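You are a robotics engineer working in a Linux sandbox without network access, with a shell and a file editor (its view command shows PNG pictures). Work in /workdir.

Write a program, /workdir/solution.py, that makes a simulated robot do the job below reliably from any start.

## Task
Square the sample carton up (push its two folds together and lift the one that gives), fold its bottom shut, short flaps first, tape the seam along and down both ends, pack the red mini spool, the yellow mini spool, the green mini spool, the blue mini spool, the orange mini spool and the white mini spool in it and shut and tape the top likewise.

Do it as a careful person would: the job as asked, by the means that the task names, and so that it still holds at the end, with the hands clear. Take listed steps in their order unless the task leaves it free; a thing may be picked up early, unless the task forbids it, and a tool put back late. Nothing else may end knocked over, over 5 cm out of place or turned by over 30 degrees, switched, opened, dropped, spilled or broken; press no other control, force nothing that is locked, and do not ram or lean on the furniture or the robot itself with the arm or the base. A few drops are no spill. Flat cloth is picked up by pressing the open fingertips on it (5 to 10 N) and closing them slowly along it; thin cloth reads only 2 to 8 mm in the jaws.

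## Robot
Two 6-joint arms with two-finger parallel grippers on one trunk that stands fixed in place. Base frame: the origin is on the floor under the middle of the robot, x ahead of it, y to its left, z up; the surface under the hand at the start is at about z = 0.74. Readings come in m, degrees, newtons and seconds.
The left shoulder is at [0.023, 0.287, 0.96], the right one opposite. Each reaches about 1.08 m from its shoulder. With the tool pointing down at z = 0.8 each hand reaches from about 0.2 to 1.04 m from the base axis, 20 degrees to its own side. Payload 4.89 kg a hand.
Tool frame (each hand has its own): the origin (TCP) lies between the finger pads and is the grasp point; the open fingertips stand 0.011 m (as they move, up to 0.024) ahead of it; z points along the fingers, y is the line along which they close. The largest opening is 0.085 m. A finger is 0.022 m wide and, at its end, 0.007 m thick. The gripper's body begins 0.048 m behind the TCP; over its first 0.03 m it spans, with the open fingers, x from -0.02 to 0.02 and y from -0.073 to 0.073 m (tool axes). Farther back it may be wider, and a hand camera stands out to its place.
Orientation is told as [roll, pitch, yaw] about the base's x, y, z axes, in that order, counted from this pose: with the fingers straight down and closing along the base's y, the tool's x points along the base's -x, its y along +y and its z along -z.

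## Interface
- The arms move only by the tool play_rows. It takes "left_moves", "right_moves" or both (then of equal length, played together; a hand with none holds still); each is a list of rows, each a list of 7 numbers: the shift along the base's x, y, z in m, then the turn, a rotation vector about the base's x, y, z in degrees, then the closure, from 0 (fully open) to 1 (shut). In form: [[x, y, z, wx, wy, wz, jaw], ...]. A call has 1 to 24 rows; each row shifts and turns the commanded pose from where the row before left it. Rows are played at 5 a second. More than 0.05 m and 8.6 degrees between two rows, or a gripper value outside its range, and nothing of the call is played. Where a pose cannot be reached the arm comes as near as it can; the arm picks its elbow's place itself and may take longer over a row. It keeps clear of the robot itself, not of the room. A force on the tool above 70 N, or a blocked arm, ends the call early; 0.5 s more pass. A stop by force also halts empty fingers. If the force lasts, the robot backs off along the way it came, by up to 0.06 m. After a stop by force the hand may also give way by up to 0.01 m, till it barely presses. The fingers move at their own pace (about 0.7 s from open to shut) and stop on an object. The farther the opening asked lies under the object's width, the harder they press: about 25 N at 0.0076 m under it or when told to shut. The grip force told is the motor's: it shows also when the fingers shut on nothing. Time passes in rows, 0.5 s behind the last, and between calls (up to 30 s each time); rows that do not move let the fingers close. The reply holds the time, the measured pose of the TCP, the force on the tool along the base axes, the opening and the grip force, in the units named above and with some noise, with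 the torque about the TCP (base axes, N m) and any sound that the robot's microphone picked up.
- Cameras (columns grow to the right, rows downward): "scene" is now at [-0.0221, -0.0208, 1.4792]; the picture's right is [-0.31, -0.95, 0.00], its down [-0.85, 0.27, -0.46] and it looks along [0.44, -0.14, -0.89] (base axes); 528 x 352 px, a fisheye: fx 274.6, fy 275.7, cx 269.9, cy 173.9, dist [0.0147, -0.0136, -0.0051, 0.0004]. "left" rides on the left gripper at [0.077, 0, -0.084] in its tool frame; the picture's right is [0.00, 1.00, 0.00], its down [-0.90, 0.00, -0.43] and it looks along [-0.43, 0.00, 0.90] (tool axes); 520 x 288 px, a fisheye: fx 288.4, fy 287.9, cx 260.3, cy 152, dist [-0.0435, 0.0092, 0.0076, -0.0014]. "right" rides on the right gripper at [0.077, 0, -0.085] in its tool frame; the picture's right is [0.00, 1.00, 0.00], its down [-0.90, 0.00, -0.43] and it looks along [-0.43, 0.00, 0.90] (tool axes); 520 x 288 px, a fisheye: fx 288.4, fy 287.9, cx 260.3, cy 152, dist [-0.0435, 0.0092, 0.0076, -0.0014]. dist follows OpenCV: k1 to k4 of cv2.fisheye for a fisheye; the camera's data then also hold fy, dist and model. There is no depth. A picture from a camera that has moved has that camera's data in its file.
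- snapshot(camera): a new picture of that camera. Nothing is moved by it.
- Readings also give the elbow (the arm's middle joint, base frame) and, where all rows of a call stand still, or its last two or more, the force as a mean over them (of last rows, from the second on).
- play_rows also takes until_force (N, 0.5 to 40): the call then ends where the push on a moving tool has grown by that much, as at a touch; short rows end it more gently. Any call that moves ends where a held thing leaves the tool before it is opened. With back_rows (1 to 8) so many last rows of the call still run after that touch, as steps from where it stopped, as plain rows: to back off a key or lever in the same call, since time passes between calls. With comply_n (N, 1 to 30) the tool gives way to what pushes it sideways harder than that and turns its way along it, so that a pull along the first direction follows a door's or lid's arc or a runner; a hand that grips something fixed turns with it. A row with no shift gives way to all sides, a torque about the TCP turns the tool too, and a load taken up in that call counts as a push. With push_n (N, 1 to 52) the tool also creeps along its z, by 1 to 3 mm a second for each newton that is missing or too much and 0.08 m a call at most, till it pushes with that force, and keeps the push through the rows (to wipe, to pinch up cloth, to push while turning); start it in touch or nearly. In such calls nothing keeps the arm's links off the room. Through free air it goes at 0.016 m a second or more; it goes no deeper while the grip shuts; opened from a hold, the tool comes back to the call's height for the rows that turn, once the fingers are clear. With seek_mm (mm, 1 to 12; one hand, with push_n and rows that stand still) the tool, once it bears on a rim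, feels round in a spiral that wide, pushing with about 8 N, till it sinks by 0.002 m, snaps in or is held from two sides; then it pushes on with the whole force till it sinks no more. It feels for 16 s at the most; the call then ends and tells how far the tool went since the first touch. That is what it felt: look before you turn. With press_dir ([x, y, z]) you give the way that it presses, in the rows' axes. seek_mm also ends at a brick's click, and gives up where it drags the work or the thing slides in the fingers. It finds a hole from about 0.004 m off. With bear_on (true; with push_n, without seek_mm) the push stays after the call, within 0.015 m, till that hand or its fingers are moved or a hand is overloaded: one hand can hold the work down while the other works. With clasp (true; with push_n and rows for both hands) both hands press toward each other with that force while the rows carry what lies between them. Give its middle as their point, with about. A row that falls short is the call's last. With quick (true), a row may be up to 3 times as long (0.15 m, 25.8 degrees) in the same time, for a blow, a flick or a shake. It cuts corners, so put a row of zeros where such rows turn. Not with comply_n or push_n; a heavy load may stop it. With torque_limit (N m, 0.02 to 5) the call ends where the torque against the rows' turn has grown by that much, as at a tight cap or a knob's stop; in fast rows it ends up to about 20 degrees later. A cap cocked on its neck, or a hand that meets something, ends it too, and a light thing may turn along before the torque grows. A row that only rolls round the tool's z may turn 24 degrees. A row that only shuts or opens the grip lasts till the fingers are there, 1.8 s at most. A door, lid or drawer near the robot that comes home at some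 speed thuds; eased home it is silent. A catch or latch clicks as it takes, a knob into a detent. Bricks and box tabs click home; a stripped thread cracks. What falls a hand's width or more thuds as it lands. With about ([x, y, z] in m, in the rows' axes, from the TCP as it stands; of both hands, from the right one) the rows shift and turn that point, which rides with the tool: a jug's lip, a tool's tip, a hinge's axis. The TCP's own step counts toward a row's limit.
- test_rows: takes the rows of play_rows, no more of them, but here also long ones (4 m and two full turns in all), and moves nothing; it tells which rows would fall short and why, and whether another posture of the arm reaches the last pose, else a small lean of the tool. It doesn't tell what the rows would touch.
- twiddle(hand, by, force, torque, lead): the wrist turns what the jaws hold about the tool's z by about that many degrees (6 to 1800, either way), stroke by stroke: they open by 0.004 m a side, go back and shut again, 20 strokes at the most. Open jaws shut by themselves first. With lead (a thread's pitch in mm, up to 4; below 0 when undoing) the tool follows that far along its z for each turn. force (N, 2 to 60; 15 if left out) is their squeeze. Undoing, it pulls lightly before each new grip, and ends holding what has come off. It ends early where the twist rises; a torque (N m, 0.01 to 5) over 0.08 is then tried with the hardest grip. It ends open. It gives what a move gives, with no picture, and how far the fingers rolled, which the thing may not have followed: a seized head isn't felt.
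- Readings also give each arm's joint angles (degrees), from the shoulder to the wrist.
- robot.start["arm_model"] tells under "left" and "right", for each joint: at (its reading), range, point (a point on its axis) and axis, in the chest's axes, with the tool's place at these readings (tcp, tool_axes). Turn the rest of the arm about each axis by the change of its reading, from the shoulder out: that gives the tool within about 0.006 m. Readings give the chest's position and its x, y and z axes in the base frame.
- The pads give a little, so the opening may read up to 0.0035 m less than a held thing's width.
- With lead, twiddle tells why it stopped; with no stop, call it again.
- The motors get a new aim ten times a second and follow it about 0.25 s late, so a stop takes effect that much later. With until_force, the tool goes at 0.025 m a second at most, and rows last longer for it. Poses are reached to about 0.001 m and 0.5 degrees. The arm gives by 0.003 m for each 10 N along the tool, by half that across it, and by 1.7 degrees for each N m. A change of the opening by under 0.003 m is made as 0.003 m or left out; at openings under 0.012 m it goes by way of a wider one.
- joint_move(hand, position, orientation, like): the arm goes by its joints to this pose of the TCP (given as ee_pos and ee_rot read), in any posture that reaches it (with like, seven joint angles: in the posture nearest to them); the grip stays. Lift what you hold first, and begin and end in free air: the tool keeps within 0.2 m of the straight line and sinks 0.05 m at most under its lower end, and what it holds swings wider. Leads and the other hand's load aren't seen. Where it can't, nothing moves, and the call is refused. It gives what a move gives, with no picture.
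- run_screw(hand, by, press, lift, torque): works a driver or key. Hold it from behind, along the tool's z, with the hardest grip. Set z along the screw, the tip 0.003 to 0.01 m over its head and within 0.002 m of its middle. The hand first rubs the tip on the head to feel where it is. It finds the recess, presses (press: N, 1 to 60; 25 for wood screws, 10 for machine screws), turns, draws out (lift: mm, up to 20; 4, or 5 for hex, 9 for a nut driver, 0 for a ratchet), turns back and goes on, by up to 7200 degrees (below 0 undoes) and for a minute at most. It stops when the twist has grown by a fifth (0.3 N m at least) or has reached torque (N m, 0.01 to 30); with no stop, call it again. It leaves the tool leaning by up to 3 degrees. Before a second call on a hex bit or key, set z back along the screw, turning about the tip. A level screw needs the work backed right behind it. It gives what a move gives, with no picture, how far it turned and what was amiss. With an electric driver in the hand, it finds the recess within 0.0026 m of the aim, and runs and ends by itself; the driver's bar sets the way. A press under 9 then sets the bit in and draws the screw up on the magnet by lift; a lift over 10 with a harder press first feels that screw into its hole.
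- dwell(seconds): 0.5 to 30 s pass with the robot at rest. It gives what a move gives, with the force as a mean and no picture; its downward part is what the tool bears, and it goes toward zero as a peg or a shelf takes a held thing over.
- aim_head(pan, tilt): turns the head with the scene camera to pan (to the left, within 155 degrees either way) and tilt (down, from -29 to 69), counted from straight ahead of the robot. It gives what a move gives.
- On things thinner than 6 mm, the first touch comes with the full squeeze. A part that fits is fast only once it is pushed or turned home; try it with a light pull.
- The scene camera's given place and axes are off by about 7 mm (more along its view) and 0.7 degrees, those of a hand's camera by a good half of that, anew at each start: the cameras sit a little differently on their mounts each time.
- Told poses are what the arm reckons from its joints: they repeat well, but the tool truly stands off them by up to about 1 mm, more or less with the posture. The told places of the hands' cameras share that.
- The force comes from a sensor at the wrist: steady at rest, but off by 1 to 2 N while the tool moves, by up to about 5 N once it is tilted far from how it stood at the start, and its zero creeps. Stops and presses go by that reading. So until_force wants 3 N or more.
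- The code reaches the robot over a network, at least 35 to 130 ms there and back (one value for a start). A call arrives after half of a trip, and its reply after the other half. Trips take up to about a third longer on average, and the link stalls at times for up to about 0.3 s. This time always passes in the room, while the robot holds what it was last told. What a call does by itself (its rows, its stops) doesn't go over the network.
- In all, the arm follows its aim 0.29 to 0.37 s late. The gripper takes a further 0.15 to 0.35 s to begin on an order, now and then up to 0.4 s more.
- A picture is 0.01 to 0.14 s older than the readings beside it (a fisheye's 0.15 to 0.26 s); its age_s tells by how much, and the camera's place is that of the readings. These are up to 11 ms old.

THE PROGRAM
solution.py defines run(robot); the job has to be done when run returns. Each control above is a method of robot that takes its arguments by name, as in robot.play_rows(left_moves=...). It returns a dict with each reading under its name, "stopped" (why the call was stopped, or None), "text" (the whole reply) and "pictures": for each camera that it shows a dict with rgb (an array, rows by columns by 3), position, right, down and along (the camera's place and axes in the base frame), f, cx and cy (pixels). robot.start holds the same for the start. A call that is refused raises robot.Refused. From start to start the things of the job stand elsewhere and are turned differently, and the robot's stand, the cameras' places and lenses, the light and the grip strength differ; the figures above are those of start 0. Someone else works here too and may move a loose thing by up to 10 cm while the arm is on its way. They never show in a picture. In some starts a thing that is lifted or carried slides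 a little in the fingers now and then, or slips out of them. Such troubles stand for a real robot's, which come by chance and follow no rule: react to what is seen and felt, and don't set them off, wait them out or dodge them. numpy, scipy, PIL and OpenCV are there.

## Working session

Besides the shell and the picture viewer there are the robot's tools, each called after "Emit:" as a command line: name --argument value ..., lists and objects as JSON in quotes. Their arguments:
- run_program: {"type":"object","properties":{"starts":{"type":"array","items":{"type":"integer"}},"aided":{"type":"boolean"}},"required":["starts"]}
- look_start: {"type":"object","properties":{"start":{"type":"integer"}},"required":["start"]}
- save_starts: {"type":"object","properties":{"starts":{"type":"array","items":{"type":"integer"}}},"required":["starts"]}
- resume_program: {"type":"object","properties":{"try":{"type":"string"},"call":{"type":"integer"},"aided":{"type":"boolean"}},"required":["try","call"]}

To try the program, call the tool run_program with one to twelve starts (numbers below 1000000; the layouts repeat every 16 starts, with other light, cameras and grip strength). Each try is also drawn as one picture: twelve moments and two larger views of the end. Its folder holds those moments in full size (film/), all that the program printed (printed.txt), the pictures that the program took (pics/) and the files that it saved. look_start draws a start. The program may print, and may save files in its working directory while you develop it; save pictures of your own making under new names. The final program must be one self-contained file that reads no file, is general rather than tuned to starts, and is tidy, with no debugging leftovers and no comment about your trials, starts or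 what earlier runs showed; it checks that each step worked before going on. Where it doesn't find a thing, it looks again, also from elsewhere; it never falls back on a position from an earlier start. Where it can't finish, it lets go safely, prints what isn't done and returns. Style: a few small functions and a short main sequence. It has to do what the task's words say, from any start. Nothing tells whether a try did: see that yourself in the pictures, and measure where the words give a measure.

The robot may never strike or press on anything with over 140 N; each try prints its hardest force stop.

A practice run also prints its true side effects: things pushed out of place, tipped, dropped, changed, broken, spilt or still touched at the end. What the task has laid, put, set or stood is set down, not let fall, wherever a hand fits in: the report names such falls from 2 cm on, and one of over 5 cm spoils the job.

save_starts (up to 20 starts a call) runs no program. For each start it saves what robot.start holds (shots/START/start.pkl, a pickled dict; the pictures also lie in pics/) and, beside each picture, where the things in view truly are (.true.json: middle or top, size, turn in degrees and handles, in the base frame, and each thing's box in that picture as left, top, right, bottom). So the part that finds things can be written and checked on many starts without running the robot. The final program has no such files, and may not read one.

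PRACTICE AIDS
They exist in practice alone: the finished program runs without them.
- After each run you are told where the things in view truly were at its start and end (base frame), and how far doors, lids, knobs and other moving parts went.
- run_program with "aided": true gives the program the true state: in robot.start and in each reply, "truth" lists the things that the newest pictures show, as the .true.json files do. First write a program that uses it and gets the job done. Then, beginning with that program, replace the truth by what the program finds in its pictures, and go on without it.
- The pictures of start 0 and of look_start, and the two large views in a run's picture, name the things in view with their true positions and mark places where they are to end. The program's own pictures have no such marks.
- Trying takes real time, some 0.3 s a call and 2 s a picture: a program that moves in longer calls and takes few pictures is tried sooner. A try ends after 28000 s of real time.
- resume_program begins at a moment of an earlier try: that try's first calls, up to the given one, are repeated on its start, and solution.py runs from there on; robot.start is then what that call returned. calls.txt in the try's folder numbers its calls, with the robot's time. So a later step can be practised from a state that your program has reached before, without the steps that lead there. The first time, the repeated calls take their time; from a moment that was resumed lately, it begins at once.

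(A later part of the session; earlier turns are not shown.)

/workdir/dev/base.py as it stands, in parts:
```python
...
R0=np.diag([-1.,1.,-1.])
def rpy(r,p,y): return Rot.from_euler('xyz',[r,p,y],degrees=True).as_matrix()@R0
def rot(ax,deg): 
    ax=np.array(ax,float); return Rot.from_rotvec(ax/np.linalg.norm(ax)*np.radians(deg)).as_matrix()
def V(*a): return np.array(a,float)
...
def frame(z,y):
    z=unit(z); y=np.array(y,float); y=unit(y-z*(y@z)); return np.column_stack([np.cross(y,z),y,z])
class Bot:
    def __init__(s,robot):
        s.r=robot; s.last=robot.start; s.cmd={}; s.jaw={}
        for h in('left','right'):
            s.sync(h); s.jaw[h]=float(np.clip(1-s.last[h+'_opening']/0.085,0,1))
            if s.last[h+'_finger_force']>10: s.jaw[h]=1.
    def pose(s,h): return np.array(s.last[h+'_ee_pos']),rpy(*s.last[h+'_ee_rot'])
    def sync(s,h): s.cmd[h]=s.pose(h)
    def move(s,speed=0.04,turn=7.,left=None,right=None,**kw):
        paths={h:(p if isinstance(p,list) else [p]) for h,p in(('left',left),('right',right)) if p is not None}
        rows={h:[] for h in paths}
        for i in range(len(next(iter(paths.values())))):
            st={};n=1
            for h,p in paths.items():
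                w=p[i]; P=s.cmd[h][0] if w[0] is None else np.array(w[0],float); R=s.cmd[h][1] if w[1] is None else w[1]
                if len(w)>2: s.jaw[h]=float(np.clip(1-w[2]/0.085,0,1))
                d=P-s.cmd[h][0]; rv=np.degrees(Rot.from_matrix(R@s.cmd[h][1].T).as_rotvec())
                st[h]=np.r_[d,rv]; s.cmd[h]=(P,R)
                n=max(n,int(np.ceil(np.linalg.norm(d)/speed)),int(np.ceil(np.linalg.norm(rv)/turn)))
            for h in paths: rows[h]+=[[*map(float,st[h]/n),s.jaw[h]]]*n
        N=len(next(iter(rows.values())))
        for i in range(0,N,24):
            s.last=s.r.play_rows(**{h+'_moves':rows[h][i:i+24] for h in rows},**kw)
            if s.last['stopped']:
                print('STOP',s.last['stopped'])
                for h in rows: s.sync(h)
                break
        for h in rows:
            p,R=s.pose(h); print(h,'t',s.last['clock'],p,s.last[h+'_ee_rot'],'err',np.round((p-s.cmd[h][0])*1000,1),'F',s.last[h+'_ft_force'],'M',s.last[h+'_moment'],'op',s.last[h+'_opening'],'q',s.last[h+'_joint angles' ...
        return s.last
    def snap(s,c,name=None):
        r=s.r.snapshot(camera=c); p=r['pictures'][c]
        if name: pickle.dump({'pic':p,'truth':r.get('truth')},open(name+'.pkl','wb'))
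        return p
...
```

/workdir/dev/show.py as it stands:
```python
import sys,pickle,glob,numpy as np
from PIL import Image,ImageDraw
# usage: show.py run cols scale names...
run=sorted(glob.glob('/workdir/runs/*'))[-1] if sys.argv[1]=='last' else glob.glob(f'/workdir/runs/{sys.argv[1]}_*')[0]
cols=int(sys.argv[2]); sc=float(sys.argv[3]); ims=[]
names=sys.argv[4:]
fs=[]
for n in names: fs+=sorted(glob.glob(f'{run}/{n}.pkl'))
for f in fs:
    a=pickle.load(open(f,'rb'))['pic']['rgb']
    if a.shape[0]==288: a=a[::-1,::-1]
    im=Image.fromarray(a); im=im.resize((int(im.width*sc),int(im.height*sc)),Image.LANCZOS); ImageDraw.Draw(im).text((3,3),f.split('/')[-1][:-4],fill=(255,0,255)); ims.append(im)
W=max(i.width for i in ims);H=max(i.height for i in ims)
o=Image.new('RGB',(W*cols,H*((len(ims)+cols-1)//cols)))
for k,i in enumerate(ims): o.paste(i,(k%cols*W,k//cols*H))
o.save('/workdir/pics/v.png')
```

View /workdir/pics/v.png

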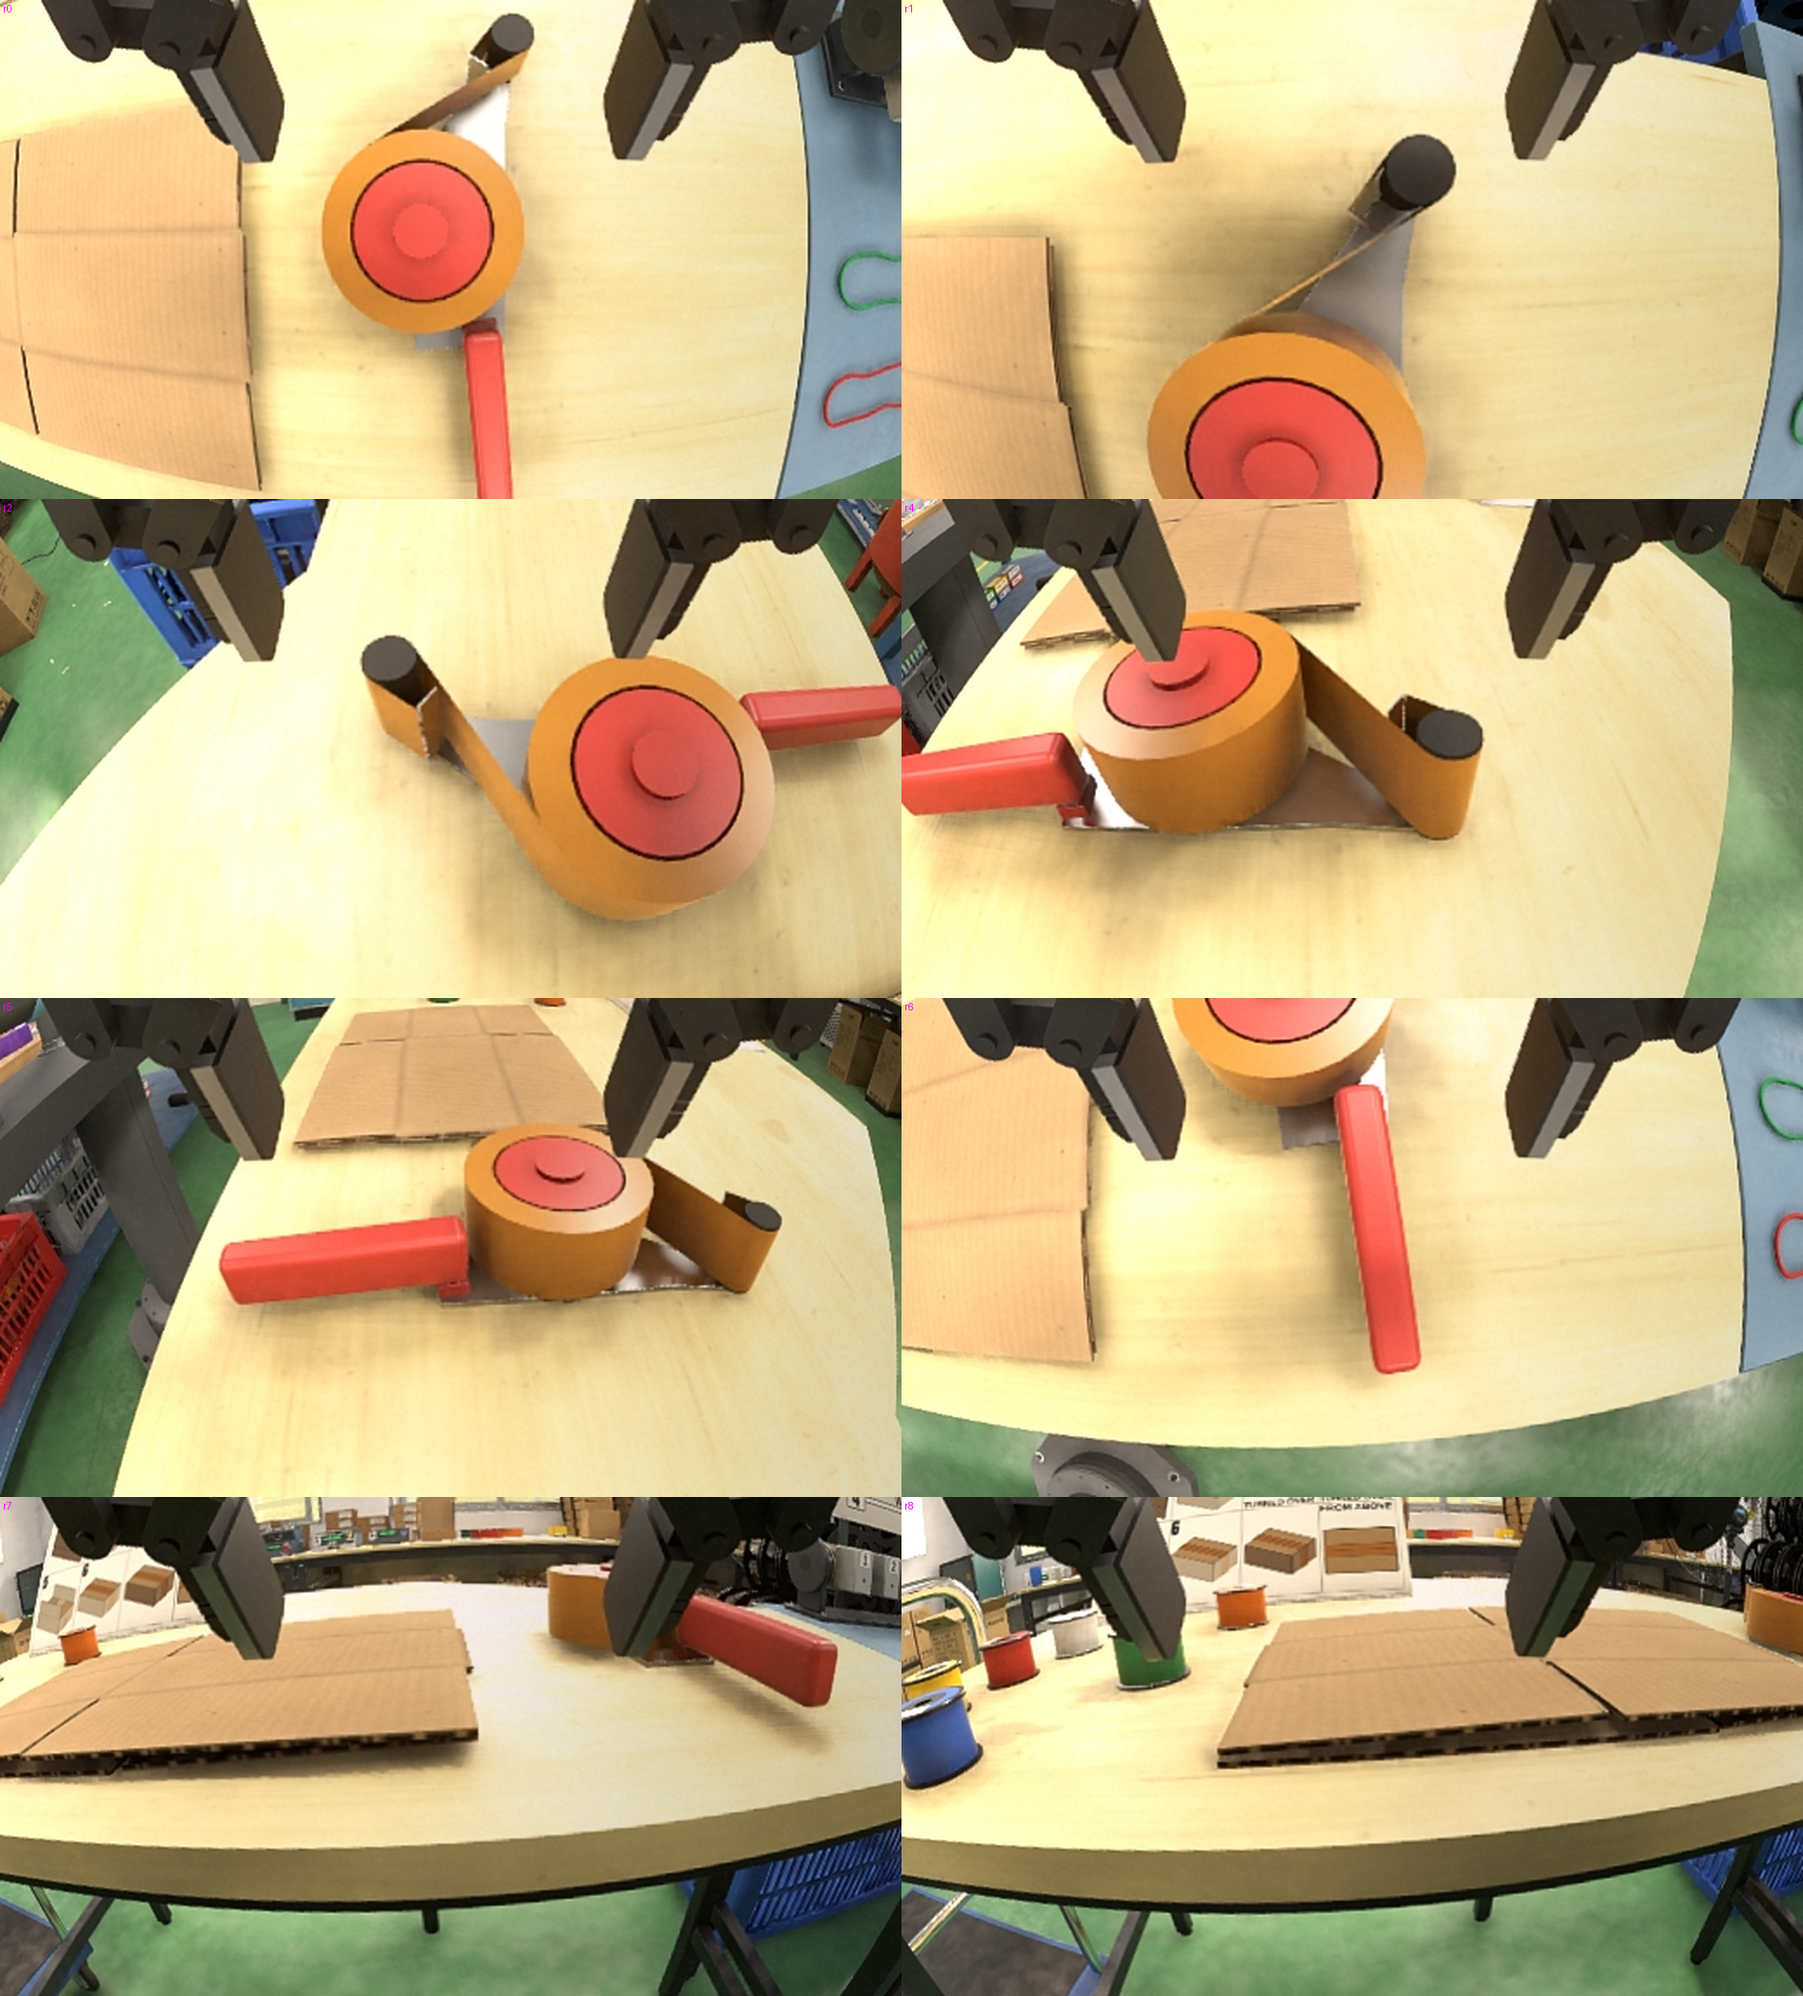

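```bash
cd /workdir
cat > dev/kin.py <<'E'
MIR=np.diag([1.,-1.,1.])
def fk(h,q):
    """q: 6 angles deg -> points list, R"""
    q1,q2,q3,q4,q5,q6=q
    A=rot((0,0,1),q1); S=V(0.06,-0.42,0.96)
    e=rot((0,1,0),q2)@V(0,0,.425); w=e+rot((0,1,0),q2+q3)@V(0,0,.392)
    B=rot((0,1,0),q2+q3-q4); w1=w+V(0,.134,0); w2=w1+B@V(.1,0,0)
    R=A@B@rot((-1,0,0),q5-90)@R0@rot((0,0,1),q6)
    pts=[S,S+A@V(0,.138,0),S+A@(e+V(0,.138,0)),S+A@(e+V(0,.007,0)),S+A@(w+V(0,.007,0)),S+A@w1,S+A@w2]
    pts+=[pts[-1]+R[:,2]*.1,pts[-1]+R[:,2]*.242]
    pts=np.array(pts)
    return (pts@MIR,MIR@R@MIR) if h=='left' else (pts,R)
def ik(h,p,R,flip=False):
    p=np.array(p,float)
    if h=='left': p=MIR@p; R=MIR@R@MIR
    w=p-R[:,2]*.242-V(.06,-.42,.96); r=np.hypot(w[0],w[1])
    if r<.14: return None
    q1=np.degrees(np.arctan2(w[1],w[0])-np.arcsin(.134/r)); A=rot((0,0,1),q1); z=A.T@R[:,2]; w=A.T@w
    q5=np.degrees(np.arccos(np.clip(z[1],-1,1))); phi=np.degrees(np.arctan2(-z[0],-z[2]))
    if flip: q5=-q5; phi+=180
    B=rot((0,1,0),phi); u=w-B@V(.1,0,0); d=np.hypot(u[0],u[2]); c=(d*d-.425**2-.392**2)/(2*.425*.392)
    if abs(c)>1: return None
    q3=np.arccos(c); q2=np.degrees(np.arctan2(u[0],u[2])-np.arctan2(.392*np.sin(q3),.425+.392*c)); q3=np.degrees(q3)
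    q4=(q2+q3-phi+76)%360-76
    M=(A@B@rot((-1,0,0),q5-90)@R0).T@R
    return np.array([q1,q2,q3,q4,q5,np.degrees(np.arctan2(M[1,0],M[0,0]))])
E
python3 - <<'E'
import re
s=open('/workdir/dev/base.py').read()
s=s.replace("class Bot:","""_log=open('log.txt','w')
def log(*a): print(*a,file=_log,flush=True)
np.set_printoptions(precision=4,suppress=True,linewidth=200)
def short(n): return ''.join(w[0] if w not in('back','bottom') else {'back':'K','bottom':'b'}[w] for w in n.replace('sample carton ','').split())
def tr(t):
    o=[]
    for x in sorted(t or [],key=lambda x:x['name'][::-1]):
        if 'now' in x: o.append(f"{short(x['name'])}={x['now']:.0f}")
        elif x['name'] in('sample carton','red tape gun'): o.append(f"{x['name'][-6:]}{x['centre']} y{x['yaw']} t{x['tilt']}")
        elif not any(k in x['name'] for k in('spool','inside','leaflet')): o.append(str(x))
    return ' '.join(o)
class Bot:""")
s=s.replace("print('STOP'","log('STOP'")
s=s.replace("print(h,'t',s.last['clock'],p,s.last[h+'_ee_rot'],'err',np.round((p-s.cmd[h][0])*1000,1),'F',s.last[h+'_ft_force'],'M',s.last[h+'_moment'],'op',s.last[h+'_opening'],'q',s.last[h+'_joint angles'])","log(h[0],s.last['clock'],p,'e',np.round((p-s.cmd[h][0])*1000).astype(int),'F',s.last[h+'_ft_force'],'M',s.last[h+'_moment'],'op',s.last[h+'_opening'],[l for l in s.last['text'].split('\\n') if not l.startswith(('left','right','chest','head','clock'))] or '')")
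s=s.replace("        if name: pickle","        log('  #',name,tr(r.get('truth'))); s.truth=r.get('truth')\n        if name: pickle")
open('/workdir/dev/base.py','w').write(s)
E
cd /tmp; python3 - <<'E'
exec(open('/workdir/dev/base.py').read()); exec(open('/workdir/dev/kin.py').read())
print(ik('right',[0.798,-0.6487,0.8634],rpy(1.7, -20.5, 86.7)),[-32.6, 49.6, 0.0, 59.0, 96.7, 73.1, -121.3])
print(ik('right',[0.482,-0.4401,0.8111],rpy(3.2, -41.0, -4.0)),[-35.4, 32.3, 0.0, 159.8, 227.2, 67.1, -25.2])
q=ik('left',[.813,.0009,1.0239],rpy(0,-39.5,.1));print(q,[24.4, 39.7, 0.0, 70.7, 147.2, 105.3, 19.4],fk('left',q)[0][-1])
E
cd /workdir; cat > dev/e2.py <<'E'
def run(robot):
    b=Bot(robot)
    robot.aim_head(pan=-14,tilt=45)
    X=0.725; Y=-0.215; T=0.74
    RL=frame((0,-.5,-.866),(1,0,0)); RR=frame((0,0,-1),(-1,0,0))
    log(RL[:,0],RR[:,0])
    b.move(left=((X,Y+0.16,0.95),RL,0.06),right=((X,Y-0.32,0.95),RR,0.06))
    b.move(left=((X,Y+0.16,0.79),RL),right=((X,Y-0.32,0.79),RR))
    b.move(left=((X,Y+0.16,0.74),RL),until_force=4,speed=0.003)
    b.move(left=(b.cmd['left'][0]+V(0,0,0.002),RL))
    b.move(right=((X,Y-0.32,0.74),RR),until_force=4,speed=0.003)
    b.move(right=(b.cmd['right'][0]+V(0,0,0.003),RR))
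    zl=b.cmd['left'][0][2]; zr=b.cmd['right'][0][2]
    b.move(left=((X,Y+0.142,zl),RL),right=((X,Y-0.305,zr),RR),speed=0.005)
    b.snap('left','a0');b.snap('right','a1')
    def at(a): 
        a=np.radians(a); return ((X,Y-0.12-0.17*np.cos(a)-0.008,zr+0.17*np.sin(a)-0.02*min(1,a/1.)),RR)
    b.move(right=at(0),speed=0.002)
    b.snap('scene','a2')
    b.move(right=[at(a) for a in range(2,21,2)],speed=0.01)
    b.snap('scene','a3')
    b.move(right=[at(a) for a in range(25,61,5)],speed=0.02)
    b.snap('scene','a4')
    b.move(right=[at(a) for a in range(65,91,5)],speed=0.02)
    b.snap('scene','a5')
    robot.dwell(seconds=2)
    b.move(right=[at(a) for a in range(85,49,-5)],speed=0.02)
    b.snap('scene','a6')
    b.move(right=[at(a) for a in range(55,106,5)],speed=0.02)
    b.snap('scene','a7')
    b.move(right=[at(a) for a in range(100,49,-5)],speed=0.02)
    b.snap('scene','a8')
E
cat dev/base.py dev/kin.py dev/e2.py > solution.py
```

```text
[ -32.5579   49.552    59.0677   96.7393   73.0883 -121.3378] [-32.6, 49.6, 0.0, 59.0, 96.7, 73.1, -121.3]
[-35.412   32.2568 159.7119 227.0866  67.1054 -25.2762] [-35.4, 32.3, 0.0, 159.8, 227.2, 67.1, -25.2]
[ 24.4346  39.6849  70.6821 147.2335 105.3151  19.4029] [24.4, 39.7, 0.0, 70.7, 147.2, 105.3, 19.4] [0.813  0.0009 1.0239]
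```

Emit:
run_program --starts '[8]' --aided true

```text
start 8: the program ran to its end; ended at 38 s after 25 calls; force stops 0; side effects: none; picture: runs/005_start8/film.png
truly, at the start (base frame, m): sample carton middle [0.725, -0.215, 0.742], turned -90.0 degrees; mini spool middle [0.602, 0.102, 0.759], turned 5.0 degrees; sample carton inside top [0.68, -0.215, 0.828], turned -90.0 degrees; mini spool middle [0.677, 0.169, 0.759], turned 82.0 degrees; mini spool middle [0.834, 0.042, 0.759], turned -109.0 degrees; mini spool middle [0.819, 0.137, 0.759], turned 52.0 degrees; mini spool middle [0.919, -0.021, 0.759], turned -143.0 degrees; mini spool middle [0.903, 0.124, 0.759], turned -7.0 degrees; sample carton left bottom flap middle [0.635, -0.18, 0.749], turned to 0.0 degrees (shut 90.0, open 0.0); sample carton front bottom flap middle [0.631, -0.215, 0.742], turned to 0.0 degrees (shut 90.0, open 0.0); sample carton left wall middle [0.725, -0.18, 0.749], turned to 2.0 degrees (shut 90.0, open 0.0); sample carton back bottom flap middle [0.631, -0.385, 0.752], turned to 0.0 degrees (shut 90.0, open 0.0); sample carton back wall middle [0.725, -0.385, 0.752], turned to 178.0 degrees (shut 90.0, open 0.0); sample carton left top flap middle [0.815, -0.18, 0.749], turned to 0.0 degrees (shut 90.0, open 0.0); sample carton front top flap middle [0.819, -0.215, 0.742], turned to 0.0 degrees (shut 90.0, open 0.0); sample carton back top flap middle [0.819, -0.385, 0.752], turned to 0.0 degrees (shut 90.0, open 0.0)
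truly, at the end (base frame, m): sample carton middle [0.726, -0.212, 0.742], turned -90.0 degrees; mini spool middle [0.602, 0.102, 0.759], turned 5.0 degrees; sample carton inside top [0.681, -0.212, 0.828], turned -90.0 degrees; mini spool middle [0.677, 0.169, 0.759], turned 82.0 degrees; mini spool middle [0.834, 0.042, 0.759], turned -109.0 degrees; mini spool middle [0.919, -0.021, 0.759], turned -143.0 degrees; sample carton left wall middle [0.726, -0.177, 0.749], turned to 2.0 degrees (shut 90.0, open 0.0); sample carton right wall middle [0.725, -0.417, 0.745], turned to 2.0 degrees (shut 90.0, open 0.0); sample carton left bottom flap middle [0.636, -0.177, 0.749], turned to 0.0 degrees (shut 90.0, open 0.0); sample carton left top flap middle [0.815, -0.177, 0.749], turned to 0.0 degrees (shut 90.0, open 0.0); sample carton back wall middle [0.725, -0.382, 0.752], turned to 178.0 degrees (shut 90.0, open 0.0); sample carton right bottom flap middle [0.635, -0.417, 0.745], turned to -0.0 degrees (shut 90.0, open 0.0); sample carton right top flap middle [0.815, -0.417, 0.745], turned to -0.0 degrees (shut 90.0, open 0.0); sample carton front bottom flap middle [0.632, -0.212, 0.742], turned to 0.0 degrees (shut 90.0, open 0.0); sample carton front top flap middle [0.819, -0.212, 0.742], turned to 0.0 degrees (shut 90.0, open 0.0); sample carton back bottom flap middle [0.631, -0.382, 0.752], turned to 0.0 degrees (shut 90.0, open 0.0)
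truly, parts that move: sample carton left bottom flap turns from 90 (shut) to 0 (open) degrees: 0 at the start, 0 to 0 on the way, 0 at the end; sample carton front bottom flap turns from 90 (shut) to 0 (open) degrees: 0 at the start, 0 to 0 on the way, 0 at the end; sample carton left wall turns from 90 (shut) to 0 (open) degrees: 2 at the start, 2 to 2 on the way, 2 at the end; sample carton back bottom flap turns from 90 (shut) to 0 (open) degrees: 0 at the start, 0 to 0 on the way, 0 at the end; sample carton back wall turns from 90 (shut) to 0 (open) degrees: 178 at the start, 178 to 178 on the way, 178 at the end; sample carton left top flap turns from 90 (shut) to 0 (open) degrees: 0 at the start, 0 to 0 on the way, 0 at the end; sample carton front top flap turns from 90 (shut) to 0 (open) degrees: 0 at the start, 0 to 0 on the way, 0 at the end; sample carton back top flap turns from 90 (shut) to 0 (open) degrees: 0 at the start, 0 to 0 on the way, 0 at the end
```

```bash
cd /workdir; cat $(ls -d runs/* | tail -1)/log.txt; python3 dev/show.py last 3 1 'a*'
```

```text
[ 0.     0.866 -0.5  ] [-0. -1. -0.]
l 4.9 [ 0.7245 -0.0544  0.9494] e [ 0  1 -1] F [-0.6, -0.8, -1.5] M [0.03, -0.05, 0.01] op 0.0605 
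r 4.9 [ 0.7247 -0.5343  0.9503] e [0 1 0] F [0.0, 0.5, -0.1] M [-0.06, 0.02, 0.0] op 0.0605 
l 6.5 [ 0.7255 -0.0548  0.7897] e [1 0 0] F [-0.2, -0.9, -1.1] M [0.05, -0.01, -0.02] op 0.0605 
r 6.5 [ 0.7248 -0.5345  0.7903] e [0 1 0] F [0.2, -0.1, 0.3] M [0.02, 0.03, 0.0] op 0.0605 
STOP stopped in row 12 (left hand): the force on the tool changed by as much as was asked; the commanded pose now lies on the row's line, as far along as the tool got
l 9.7 [ 0.7255 -0.0546  0.7611] e [0 0 0] F [-0.5, -1.5, 0.5] M [0.14, 0.01, -0.01] op 0.0605 ["stopped in row 12 (left hand): the force on the tool changed by as much as was asked; the commanded pose now lies on the row's line, as far along as the tool got"]
l 10.7 [ 0.7252 -0.0545  0.7633] e [0 0 0] F [-0.6, -1.1, -1.4] M [0.06, -0.06, 0.0] op 0.0605 
STOP stopped in row 13 (right hand): the force on the tool changed by as much as was asked; the commanded pose now lies on the row's line, as far along as the tool got
r 14.0 [ 0.7245 -0.5342  0.7599] e [0 0 0] F [-0.4, 0.1, 0.6] M [0.0, -0.02, 0.01] op 0.0605 ["stopped in row 13 (right hand): the force on the tool changed by as much as was asked; the commanded pose now lies on the row's line, as far along as the tool got"]
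r 15.0 [ 0.7245 -0.5343  0.7623] e [ 0  0 -1] F [0.1, 0.0, 0.0] M [0.0, 0.0, 0.01] op 0.0605 
l 16.6 [ 0.7247 -0.0729  0.7637] e [0 0 1] F [-0.8, -0.6, -0.9] M [0.03, -0.08, 0.01] op 0.0605 
r 16.6 [ 0.7251 -0.5207  0.7621] e [ 0 -1 -1] F [0.1, -0.1, -0.2] M [0.02, 0.02, 0.0] op 0.0605 
  # a0 Kw=178 lw=2 carton[0.725, -0.215, 0.742] y-90.0 t0 pe gun[0.738, -0.638, 0.769] y5.0 t0 Kbf=0 lbf=0 Ktf=0 ltf=0 ftf=0
  # a1 Kw=178 lw=2 rw=2 carton[0.725, -0.215, 0.742] y-90.0 t0 pe gun[0.738, -0.638, 0.769] y5.0 t0 lbf=0 rbf=-0 ltf=0 rtf=-0
r 18.5 [ 0.7253 -0.513   0.7623] e [ 0  0 -1] F [-0.2, -0.7, 0.2] M [0.02, -0.04, 0.01] op 0.0605 
  # a2 Kw=178 lw=2 rw=2 carton[0.726, -0.212, 0.742] y-90.0 t0 pe gun[0.738, -0.638, 0.769] y5.0 t0 Kbf=0 lbf=0 rbf=-0 Ktf=0 ltf=0 rtf=-0
r 21.4 [ 0.7254 -0.5035  0.8135] e [ 0 -1 -1] F [-0.2, -0.1, -0.1] M [0.02, -0.04, 0.0] op 0.0605 
  # a3 Kw=178 lw=2 rw=2 carton[0.726, -0.212, 0.742] y-90.0 t0 pe gun[0.738, -0.638, 0.769] y5.0 t0 Kbf=0 lbf=0 rbf=-0 Ktf=0 ltf=0 rtf=-0
r 24.0 [ 0.725  -0.4281  0.8897] e [0 0 0] F [-0.2, 0.0, -0.3] M [0.01, -0.04, 0.0] op 0.0605 
  # a4 Kw=178 lw=2 rw=2 carton[0.726, -0.212, 0.742] y-90.0 t0 Kbf=0 lbf=0 rbf=-0 fbf=0 ltf=0 rtf=-0 ftf=0
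r 26.1 [ 0.725  -0.3434  0.9128] e [0 0 0] F [-0.1, 0.0, 0.0] M [-0.01, -0.03, 0.0] op 0.0605 
  # a5 Kw=178 lw=2 rw=2 carton[0.726, -0.212, 0.742] y-90.0 t0 Kbf=0 lbf=0 rbf=-0 fbf=0 Ktf=0 ltf=0 ftf=0
r 31.3 [ 0.7249 -0.4528  0.875 ] e [ 0 -1 -1] F [0.0, -0.2, -0.2] M [0.03, 0.0, 0.0] op 0.0605 
  # a6 Kw=178 lw=2 rw=2 carton[0.726, -0.212, 0.742] y-90.0 t0 Kbf=0 lbf=0 rbf=-0 fbf=0 ltf=0 rtf=-0 ftf=0
r 34.5 [ 0.7252 -0.299   0.9064] e [ 0  0 -1] F [0.3, -0.2, -0.1] M [0.02, 0.04, -0.01] op 0.0605 
  # a7 Kw=178 lw=2 rw=2 carton[0.726, -0.212, 0.742] y-90.0 t0 Kbf=0 lbf=0 rbf=-0 fbf=0 Ktf=0 ltf=0 ftf=0
r 37.6 [ 0.725  -0.4527  0.8747] e [ 0  0 -1] F [0.0, 0.2, 0.0] M [-0.04, 0.01, 0.0] op 0.0605 
  # a8 Kw=178 lw=2 rw=2 carton[0.726, -0.212, 0.742] y-90.0 t0 Kbf=0 lbf=0 rbf=-0 fbf=0 ltf=0 rtf=-0 ftf=0
```

View /workdir/pics/v.png

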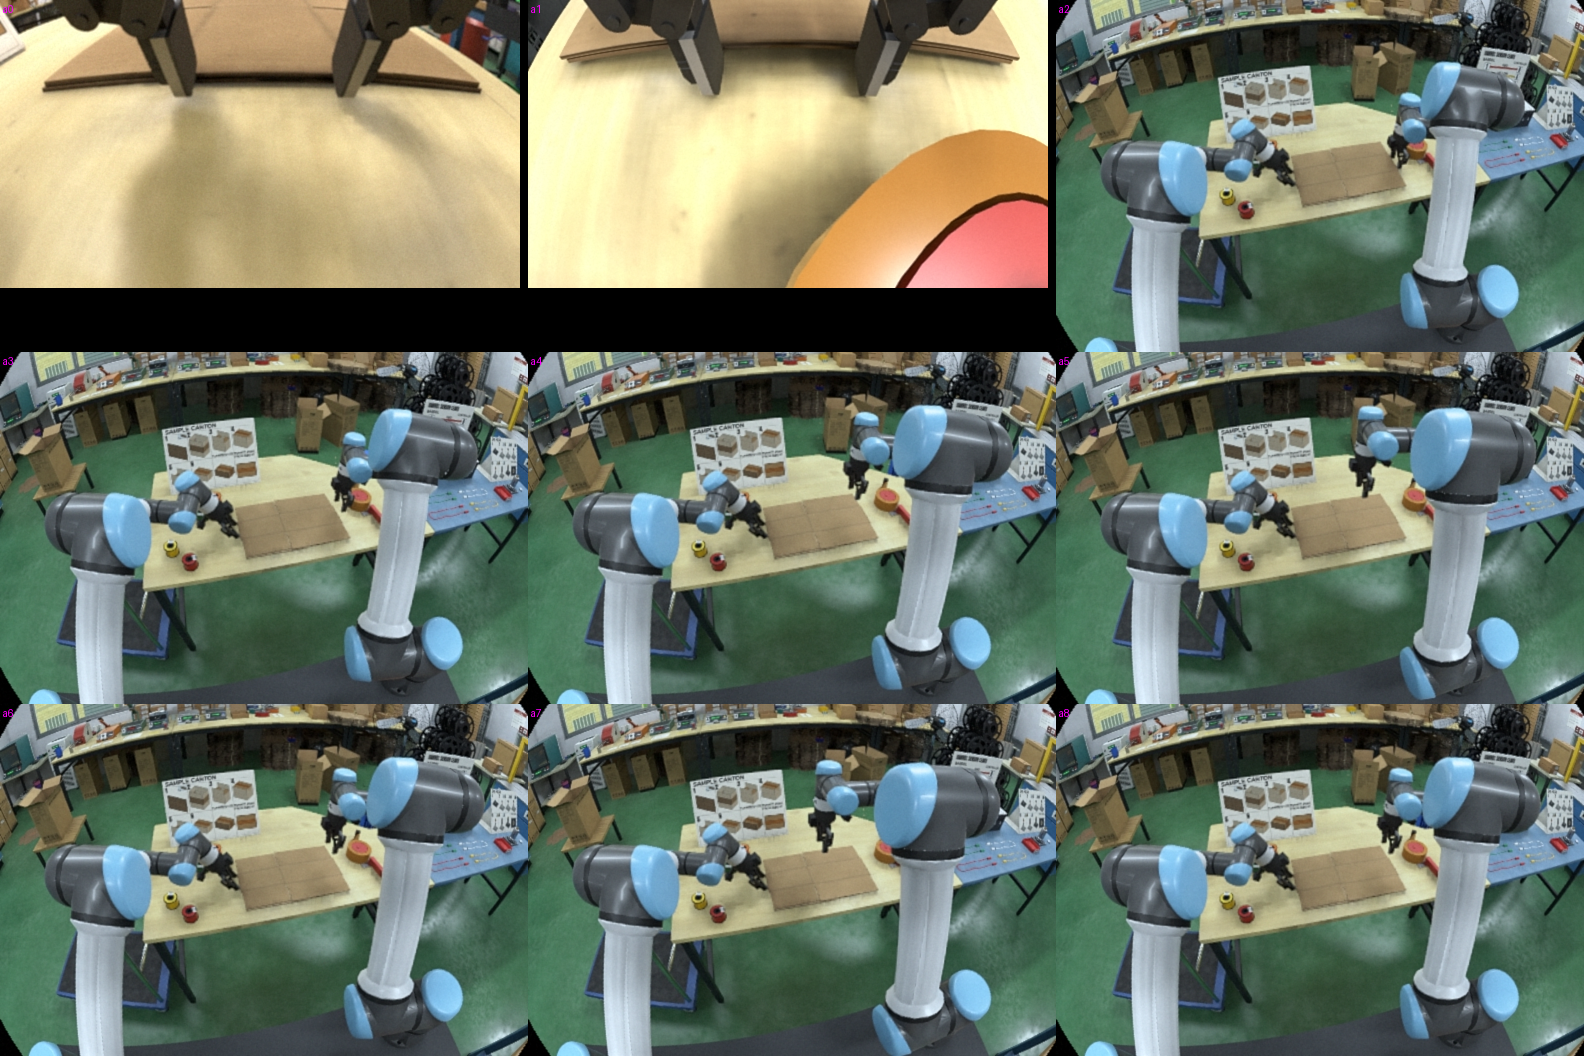

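```bash
cd /workdir; cat runs/005_start8/calls.txt | head -12; cat > dev/e2.py <<'E'
def run(robot):
    b=Bot(robot)
    X=0.725; Y=-0.215; T=0.74
    RL=frame((0,-.5,-.866),(1,0,0)); RR=frame((0,0,-1),(-1,0,0))
    b.move(right=(b.cmd['right'][0]+V(0,0.04,0),RR),speed=0.001,until_force=6)
    p0=b.cmd['right'][0]
    b.snap('left','a0')
    def at(a): 
        a=np.radians(a); return (p0+V(0,0.17-0.17*np.cos(a),0.17*(np.sin(a)-0.035)),RR)
    b.move(right=[at(a) for a in range(2,21,2)],speed=0.01)
    b.snap('scene','a3')
    b.move(right=[at(a) for a in range(25,61,5)],speed=0.02)
    b.snap('scene','a4')
    b.move(right=[at(a) for a in range(65,91,5)],speed=0.02)
    b.snap('scene','a5')
    robot.dwell(seconds=2)
    b.move(right=[at(a) for a in range(85,49,-5)],speed=0.02)
    b.snap('scene','a6')
    b.move(right=[at(a) for a in range(55,106,5)],speed=0.02)
    b.snap('scene','a7')
    b.move(right=[at(a) for a in range(100,49,-5)],speed=0.02)
    b.snap('scene','a8')
E
cat dev/base.py dev/kin.py dev/e2.py > solution.py
```

```text
1 1.1 s aim_head
2 4.9 s play_rows
3 6.5 s play_rows
4 9.7 s play_rows
5 10.7 s play_rows
6 14.0 s play_rows
7 15.0 s play_rows
8 16.6 s play_rows
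9 16.8 s snapshot
10 16.9 s snapshot
11 18.5 s play_rows
12 18.6 s snapshot
```

Emit:
resume_program --try "runs/005_start8" --call 8 --aided true

```text
start 8: the program ran to its end; ended at 44 s after 16 calls; force stops 0; side effects: sample carton left is still touched; picture: runs/006_start8/film.png
truly, at the start (base frame, m): sample carton middle [0.725, -0.215, 0.742], turned -90.0 degrees; mini spool middle [0.602, 0.102, 0.759], turned 5.0 degrees; sample carton inside top [0.68, -0.215, 0.828], turned -90.0 degrees; mini spool middle [0.677, 0.169, 0.759], turned 82.0 degrees; mini spool middle [0.834, 0.042, 0.759], turned -109.0 degrees; mini spool middle [0.819, 0.137, 0.759], turned 52.0 degrees; mini spool middle [0.919, -0.021, 0.759], turned -143.0 degrees; mini spool middle [0.903, 0.124, 0.759], turned -7.0 degrees; sample carton left bottom flap middle [0.635, -0.18, 0.749], turned to 0.0 degrees (shut 90.0, open 0.0); sample carton front bottom flap middle [0.631, -0.215, 0.742], turned to 0.0 degrees (shut 90.0, open 0.0); sample carton left wall middle [0.725, -0.18, 0.749], turned to 2.0 degrees (shut 90.0, open 0.0); sample carton back bottom flap middle [0.631, -0.385, 0.752], turned to 0.0 degrees (shut 90.0, open 0.0); sample carton back wall middle [0.725, -0.385, 0.752], turned to 178.0 degrees (shut 90.0, open 0.0); sample carton left top flap middle [0.815, -0.18, 0.749], turned to 0.0 degrees (shut 90.0, open 0.0); sample carton front top flap middle [0.819, -0.215, 0.742], turned to 0.0 degrees (shut 90.0, open 0.0); sample carton back top flap middle [0.819, -0.385, 0.752], turned to 0.0 degrees (shut 90.0, open 0.0)
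truly, at the end (base frame, m): sample carton middle [0.726, -0.083, 0.742], turned -91.0 degrees; mini spool middle [0.602, 0.102, 0.759], turned 5.0 degrees; sample carton inside top [0.681, -0.083, 0.828], turned -91.0 degrees; mini spool middle [0.677, 0.169, 0.759], turned 82.0 degrees; mini spool middle [0.834, 0.067, 0.759], turned -108.0 degrees; mini spool middle [0.919, -0.021, 0.759], turned -143.0 degrees; sample carton left wall middle [0.726, -0.048, 0.749], turned to 2.0 degrees (shut 90.0, open 0.0); sample carton left top flap middle [0.816, -0.049, 0.749], turned to -0.8 degrees (shut 90.0, open 0.0); sample carton left bottom flap middle [0.636, -0.047, 0.749], turned to -0.8 degrees (shut 90.0, open 0.0); sample carton front top flap middle [0.82, -0.084, 0.743], turned to 1.1 degrees (shut 90.0, open 0.0); sample carton front bottom flap middle [0.632, -0.082, 0.743], turned to 1.1 degrees (shut 90.0, open 0.0); sample carton back wall middle [0.724, -0.253, 0.752], turned to 178.0 degrees (shut 90.0, open 0.0); sample carton right wall middle [0.723, -0.288, 0.745], turned to 2.0 degrees (shut 90.0, open 0.0); sample carton back top flap middle [0.818, -0.254, 0.751], turned to 0.4 degrees (shut 90.0, open 0.0); sample carton back bottom flap middle [0.63, -0.252, 0.751], turned to 0.4 degrees (shut 90.0, open 0.0); sample carton right top flap middle [0.813, -0.289, 0.745], turned to -0.0 degrees (shut 90.0, open 0.0)
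truly, parts that move: sample carton left bottom flap turns from 90 (shut) to 0 (open) degrees: 0 at the start, -0.8 to 1 on the way, -0.8 at the end; sample carton front bottom flap turns from 90 (shut) to 0 (open) degrees: 0 at the start, -0.9 to 1.1 on the way, 1.1 at the end; sample carton left wall turns from 90 (shut) to 0 (open) degrees: 2 at the start, 2 to 2 on the way, 2 at the end; sample carton back bottom flap turns from 90 (shut) to 0 (open) degrees: 0 at the start, 0 to 0.4 on the way, 0.4 at the end; sample carton back wall turns from 90 (shut) to 0 (open) degrees: 178 at the start, 178 to 178 on the way, 178 at the end; sample carton left top flap turns from 90 (shut) to 0 (open) degrees: 0 at the start, -0.8 to 1 on the way, -0.8 at the end; sample carton front top flap turns from 90 (shut) to 0 (open) degrees: 0 at the start, -0.9 to 1.1 on the way, 1.1 at the end; sample carton back top flap turns from 90 (shut) to 0 (open) degrees: 0 at the start, 0 to 0.4 on the way, 0.4 at the end
```

```bash
cd /workdir; cat $(ls -d runs/* | tail -1)/log.txt | cut -c1-200
```

```text
STOP stopped in row 6 (right hand): the force on the tool changed by as much as was asked; the commanded pose now lies on the row's line, as far along as the tool got
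r 24.1 [ 0.7249 -0.4946  0.7629] e [0 0 0] F [0.0, -0.3, 0.2] M [0.02, -0.01, 0.01] op 0.0605 ["stopped in row 6 (right hand): the force on the tool changed by as much as was asked; the commanded pose
  # a0 Kw=178 lw=2 carton[0.725, -0.194, 0.742] y-90.0 t0 pe gun[0.738, -0.638, 0.769] y5.0 t0 Kbf=0 lbf=0 fbf=0 ltf=0 ftf=0
r 27.1 [ 0.7245 -0.4875  0.8151] e [ 0 -3  0] F [0.4, -8.2, -0.3] M [-0.08, -0.01, -0.11] op 0.0605 
  # a3 Kw=178 lw=2 carton[0.725, -0.19, 0.755] y-90.0 t6 pe gun[0.738, -0.638, 0.769] y5.0 t0 Kbf=0 lbf=0 fbf=0 ltf=0 ftf=0
r 30.3 [ 0.7247 -0.4136  0.9046] e [ 0 -4  0] F [-0.2, -9.0, 2.1] M [-0.04, -0.07, -0.03] op 0.0605 
  # a4 Kw=178 lw=2 carton[0.724, -0.132, 0.781] y-90.0 t19 Kbf=0 lbf=0 fbf=0 Ktf=0 ltf=0 ftf=0
r 32.5 [ 0.7267 -0.3444  0.9346] e [  2 -20   8] F [1.4, -49.3, 13.0] M [-0.73, -0.08, 0.1] op 0.0619 
  # a5 Kw=178 lw=2 carton[0.728, -0.073, 0.79] y-90.0 t24 Kbf=0 lbf=1 fbf=-1 Ktf=0 ltf=1 ftf=-1
STOP stopped in row 4 (right hand): the held thing left the tool; the commanded pose is now the measured one
r 37.1 [ 0.725  -0.3801  0.9177] e [0 0 0] F [-0.1, 0.1, 0.2] M [-0.02, -0.02, 0.01] op 0.0605 ['stopped in row 4 (right hand): the held thing left the tool; the commanded pose is now the measured one
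  # a6 Kw=178 lw=2 carton[0.726, -0.083, 0.742] y-91.0 t0 Kbf=0 lbf=-1 fbf=1 Ktf=0 ltf=-1 ftf=1
r 40.7 [ 0.7255 -0.2802  0.9211] e [1 0 0] F [0.1, -0.1, 0.0] M [0.02, 0.01, 0.01] op 0.0605 
  # a7 Kw=178 lw=2 carton[0.726, -0.083, 0.742] y-91.0 t0 Kbf=0 lbf=-1 fbf=1 Ktf=0 ltf=-1 ftf=1
r 43.8 [ 0.7252 -0.4334  0.887 ] e [0 0 0] F [-0.3, -0.3, 0.3] M [0.03, -0.03, 0.0] op 0.0605 
  # a8 Kw=178 lw=2 carton[0.726, -0.083, 0.742] y-91.0 t0 Kbf=0 lbf=-1 fbf=1 Ktf=0 ltf=-1 ftf=1
```

```bash
cd /workdir; sed -i "s/if not l.startswith(('left','right','chest','head','clock'))/if not l.startswith(('left','right','chest','head','clock','stopped'))/; s/log('STOP',s.last\['stopped'\])/log('STOP',s.last['stopped'][:90])/" dev/base.py; cat > dev/e2.py <<'E'
def run(robot):
    b=Bot(robot)
    robot.aim_head(pan=-14,tilt=45)
    X=0.725; Y=-0.215; T=0.74
    RL=frame((0,0,-1),(1,0,0)); RR=frame((0,0,-1),(-1,0,0))
    b.move(left=((X,Y+0.15,0.95),RL,0.06),right=((X,Y-0.315,0.95),RR,0.06))
    b.move(left=((X,Y+0.15,0.762),RL),right=((X,Y-0.315,0.762),RR),speed=0.02)
    b.move(left=((X,Y+0.131,0.7615),RL),right=((X,Y-0.302,0.762),RR),speed=0.005)
    b.snap('left','a0')
    for i in range(10):
        b.move(right=(b.cmd['right'][0]+V(0,0.001,0),RR))
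        if abs(b.last['right_ft_force'][1])>14: break
    p0=b.cmd['right'][0]
    b.snap('right','a1')
    def at(a): 
        a=np.radians(a); return (p0+V(0,0.17-0.17*np.cos(a),0.17*(np.sin(a)-0.035)),RR)
    for a in (4,6,8,12,16):
        b.move(right=at(a),speed=0.002)
    b.snap('scene','a2')
    b.move(right=[at(a) for a in range(20,46,5)],speed=0.01)
    b.snap('scene','a3')
    b.move(right=[at(a) for a in range(50,76,5)],speed=0.02)
    b.snap('scene','a4')
    b.move(right=(b.cmd['right'][0]+V(0,-0.1,0),RR),speed=0.02)
    b.snap('scene','a6')
E
cat dev/base.py dev/kin.py dev/e2.py > solution.py
```

```text
(no output)
```

Emit:
run_program --starts '[8]' --aided true

```text
start 8: the program ran to its end; ended at 35 s after 28 calls; force stops 1, the hardest at 81 N; side effects: none; picture: runs/007_start8/film.png
truly, at the start (base frame, m): sample carton middle [0.725, -0.215, 0.742], turned -90.0 degrees; mini spool middle [0.602, 0.102, 0.759], turned 5.0 degrees; sample carton inside top [0.68, -0.215, 0.828], turned -90.0 degrees; mini spool middle [0.677, 0.169, 0.759], turned 82.0 degrees; mini spool middle [0.834, 0.042, 0.759], turned -109.0 degrees; mini spool middle [0.819, 0.137, 0.759], turned 52.0 degrees; mini spool middle [0.919, -0.021, 0.759], turned -143.0 degrees; mini spool middle [0.903, 0.124, 0.759], turned -7.0 degrees; sample carton left bottom flap middle [0.635, -0.18, 0.749], turned to 0.0 degrees (shut 90.0, open 0.0); sample carton front bottom flap middle [0.631, -0.215, 0.742], turned to 0.0 degrees (shut 90.0, open 0.0); sample carton left wall middle [0.725, -0.18, 0.749], turned to 2.0 degrees (shut 90.0, open 0.0); sample carton back bottom flap middle [0.631, -0.385, 0.752], turned to 0.0 degrees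 (shut 90.0, open 0.0); sample carton back wall middle [0.725, -0.385, 0.752], turned to 178.0 degrees (shut 90.0, open 0.0); sample carton left top flap middle [0.815, -0.18, 0.749], turned to 0.0 degrees (shut 90.0, open 0.0); sample carton front top flap middle [0.819, -0.215, 0.742], turned to 0.0 degrees (shut 90.0, open 0.0); sample carton back top flap middle [0.819, -0.385, 0.752], turned to 0.0 degrees (shut 90.0, open 0.0)
truly, at the end (base frame, m): sample carton middle [0.729, -0.196, 0.742], turned -90.0 degrees; mini spool middle [0.602, 0.102, 0.759], turned 5.0 degrees; sample carton inside top [0.684, -0.196, 0.829], turned -90.0 degrees; mini spool middle [0.834, 0.042, 0.759], turned -109.0 degrees; mini spool middle [0.819, 0.137, 0.759], turned 52.0 degrees; mini spool middle [0.919, -0.021, 0.759], turned -143.0 degrees; mini spool middle [0.903, 0.124, 0.759], turned -7.0 degrees; sample carton left wall middle [0.729, -0.161, 0.749], turned to 2.0 degrees (shut 90.0, open 0.0); sample carton left top flap middle [0.819, -0.161, 0.748], turned to 0.4 degrees (shut 90.0, open 0.0); sample carton left bottom flap middle [0.639, -0.161, 0.748], turned to 0.4 degrees (shut 90.0, open 0.0); red tape gun middle [0.738, -0.638, 0.769], turned 5.0 degrees; sample carton front top flap middle [0.822, -0.196, 0.742], turned to -0.0 degrees (shut 90.0, open 0.0); sample carton front bottom flap middle [0.635, -0.196, 0.742], turned to -0.0 degrees (shut 90.0, open 0.0); sample carton right wall middle [0.729, -0.401, 0.745], turned to 2.0 degrees (shut 90.0, open 0.0); sample carton right bottom flap middle [0.639, -0.401, 0.745], turned to 0.1 degrees (shut 90.0, open 0.0); sample carton right top flap middle [0.818, -0.401, 0.745], turned to 0.1 degrees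 (shut 90.0, open 0.0)
truly, parts that move: sample carton left bottom flap turns from 90 (shut) to 0 (open) degrees: 0 at the start, 0 to 0.4 on the way, 0.4 at the end; sample carton front bottom flap turns from 90 (shut) to 0 (open) degrees: 0 at the start, 0 to 0 on the way, -0 at the end; sample carton left wall turns from 90 (shut) to 0 (open) degrees: 2 at the start, 2 to 2.1 on the way, 2 at the end; sample carton back bottom flap turns from 90 (shut) to 0 (open) degrees: 0 at the start, 0 to 0 on the way, 0 at the end; sample carton back wall turns from 90 (shut) to 0 (open) degrees: 178 at the start, 178 to 178 on the way, 178 at the end; sample carton left top flap turns from 90 (shut) to 0 (open) degrees: 0 at the start, 0 to 0.4 on the way, 0.4 at the end; sample carton front top flap turns from 90 (shut) to 0 (open) degrees: 0 at the start, 0 to 0 on the way, -0 at the end; sample carton back top flap turns from 90 (shut) to 0 (open) degrees: 0 at the start, 0 to 0 on the way, 0 at the end
```

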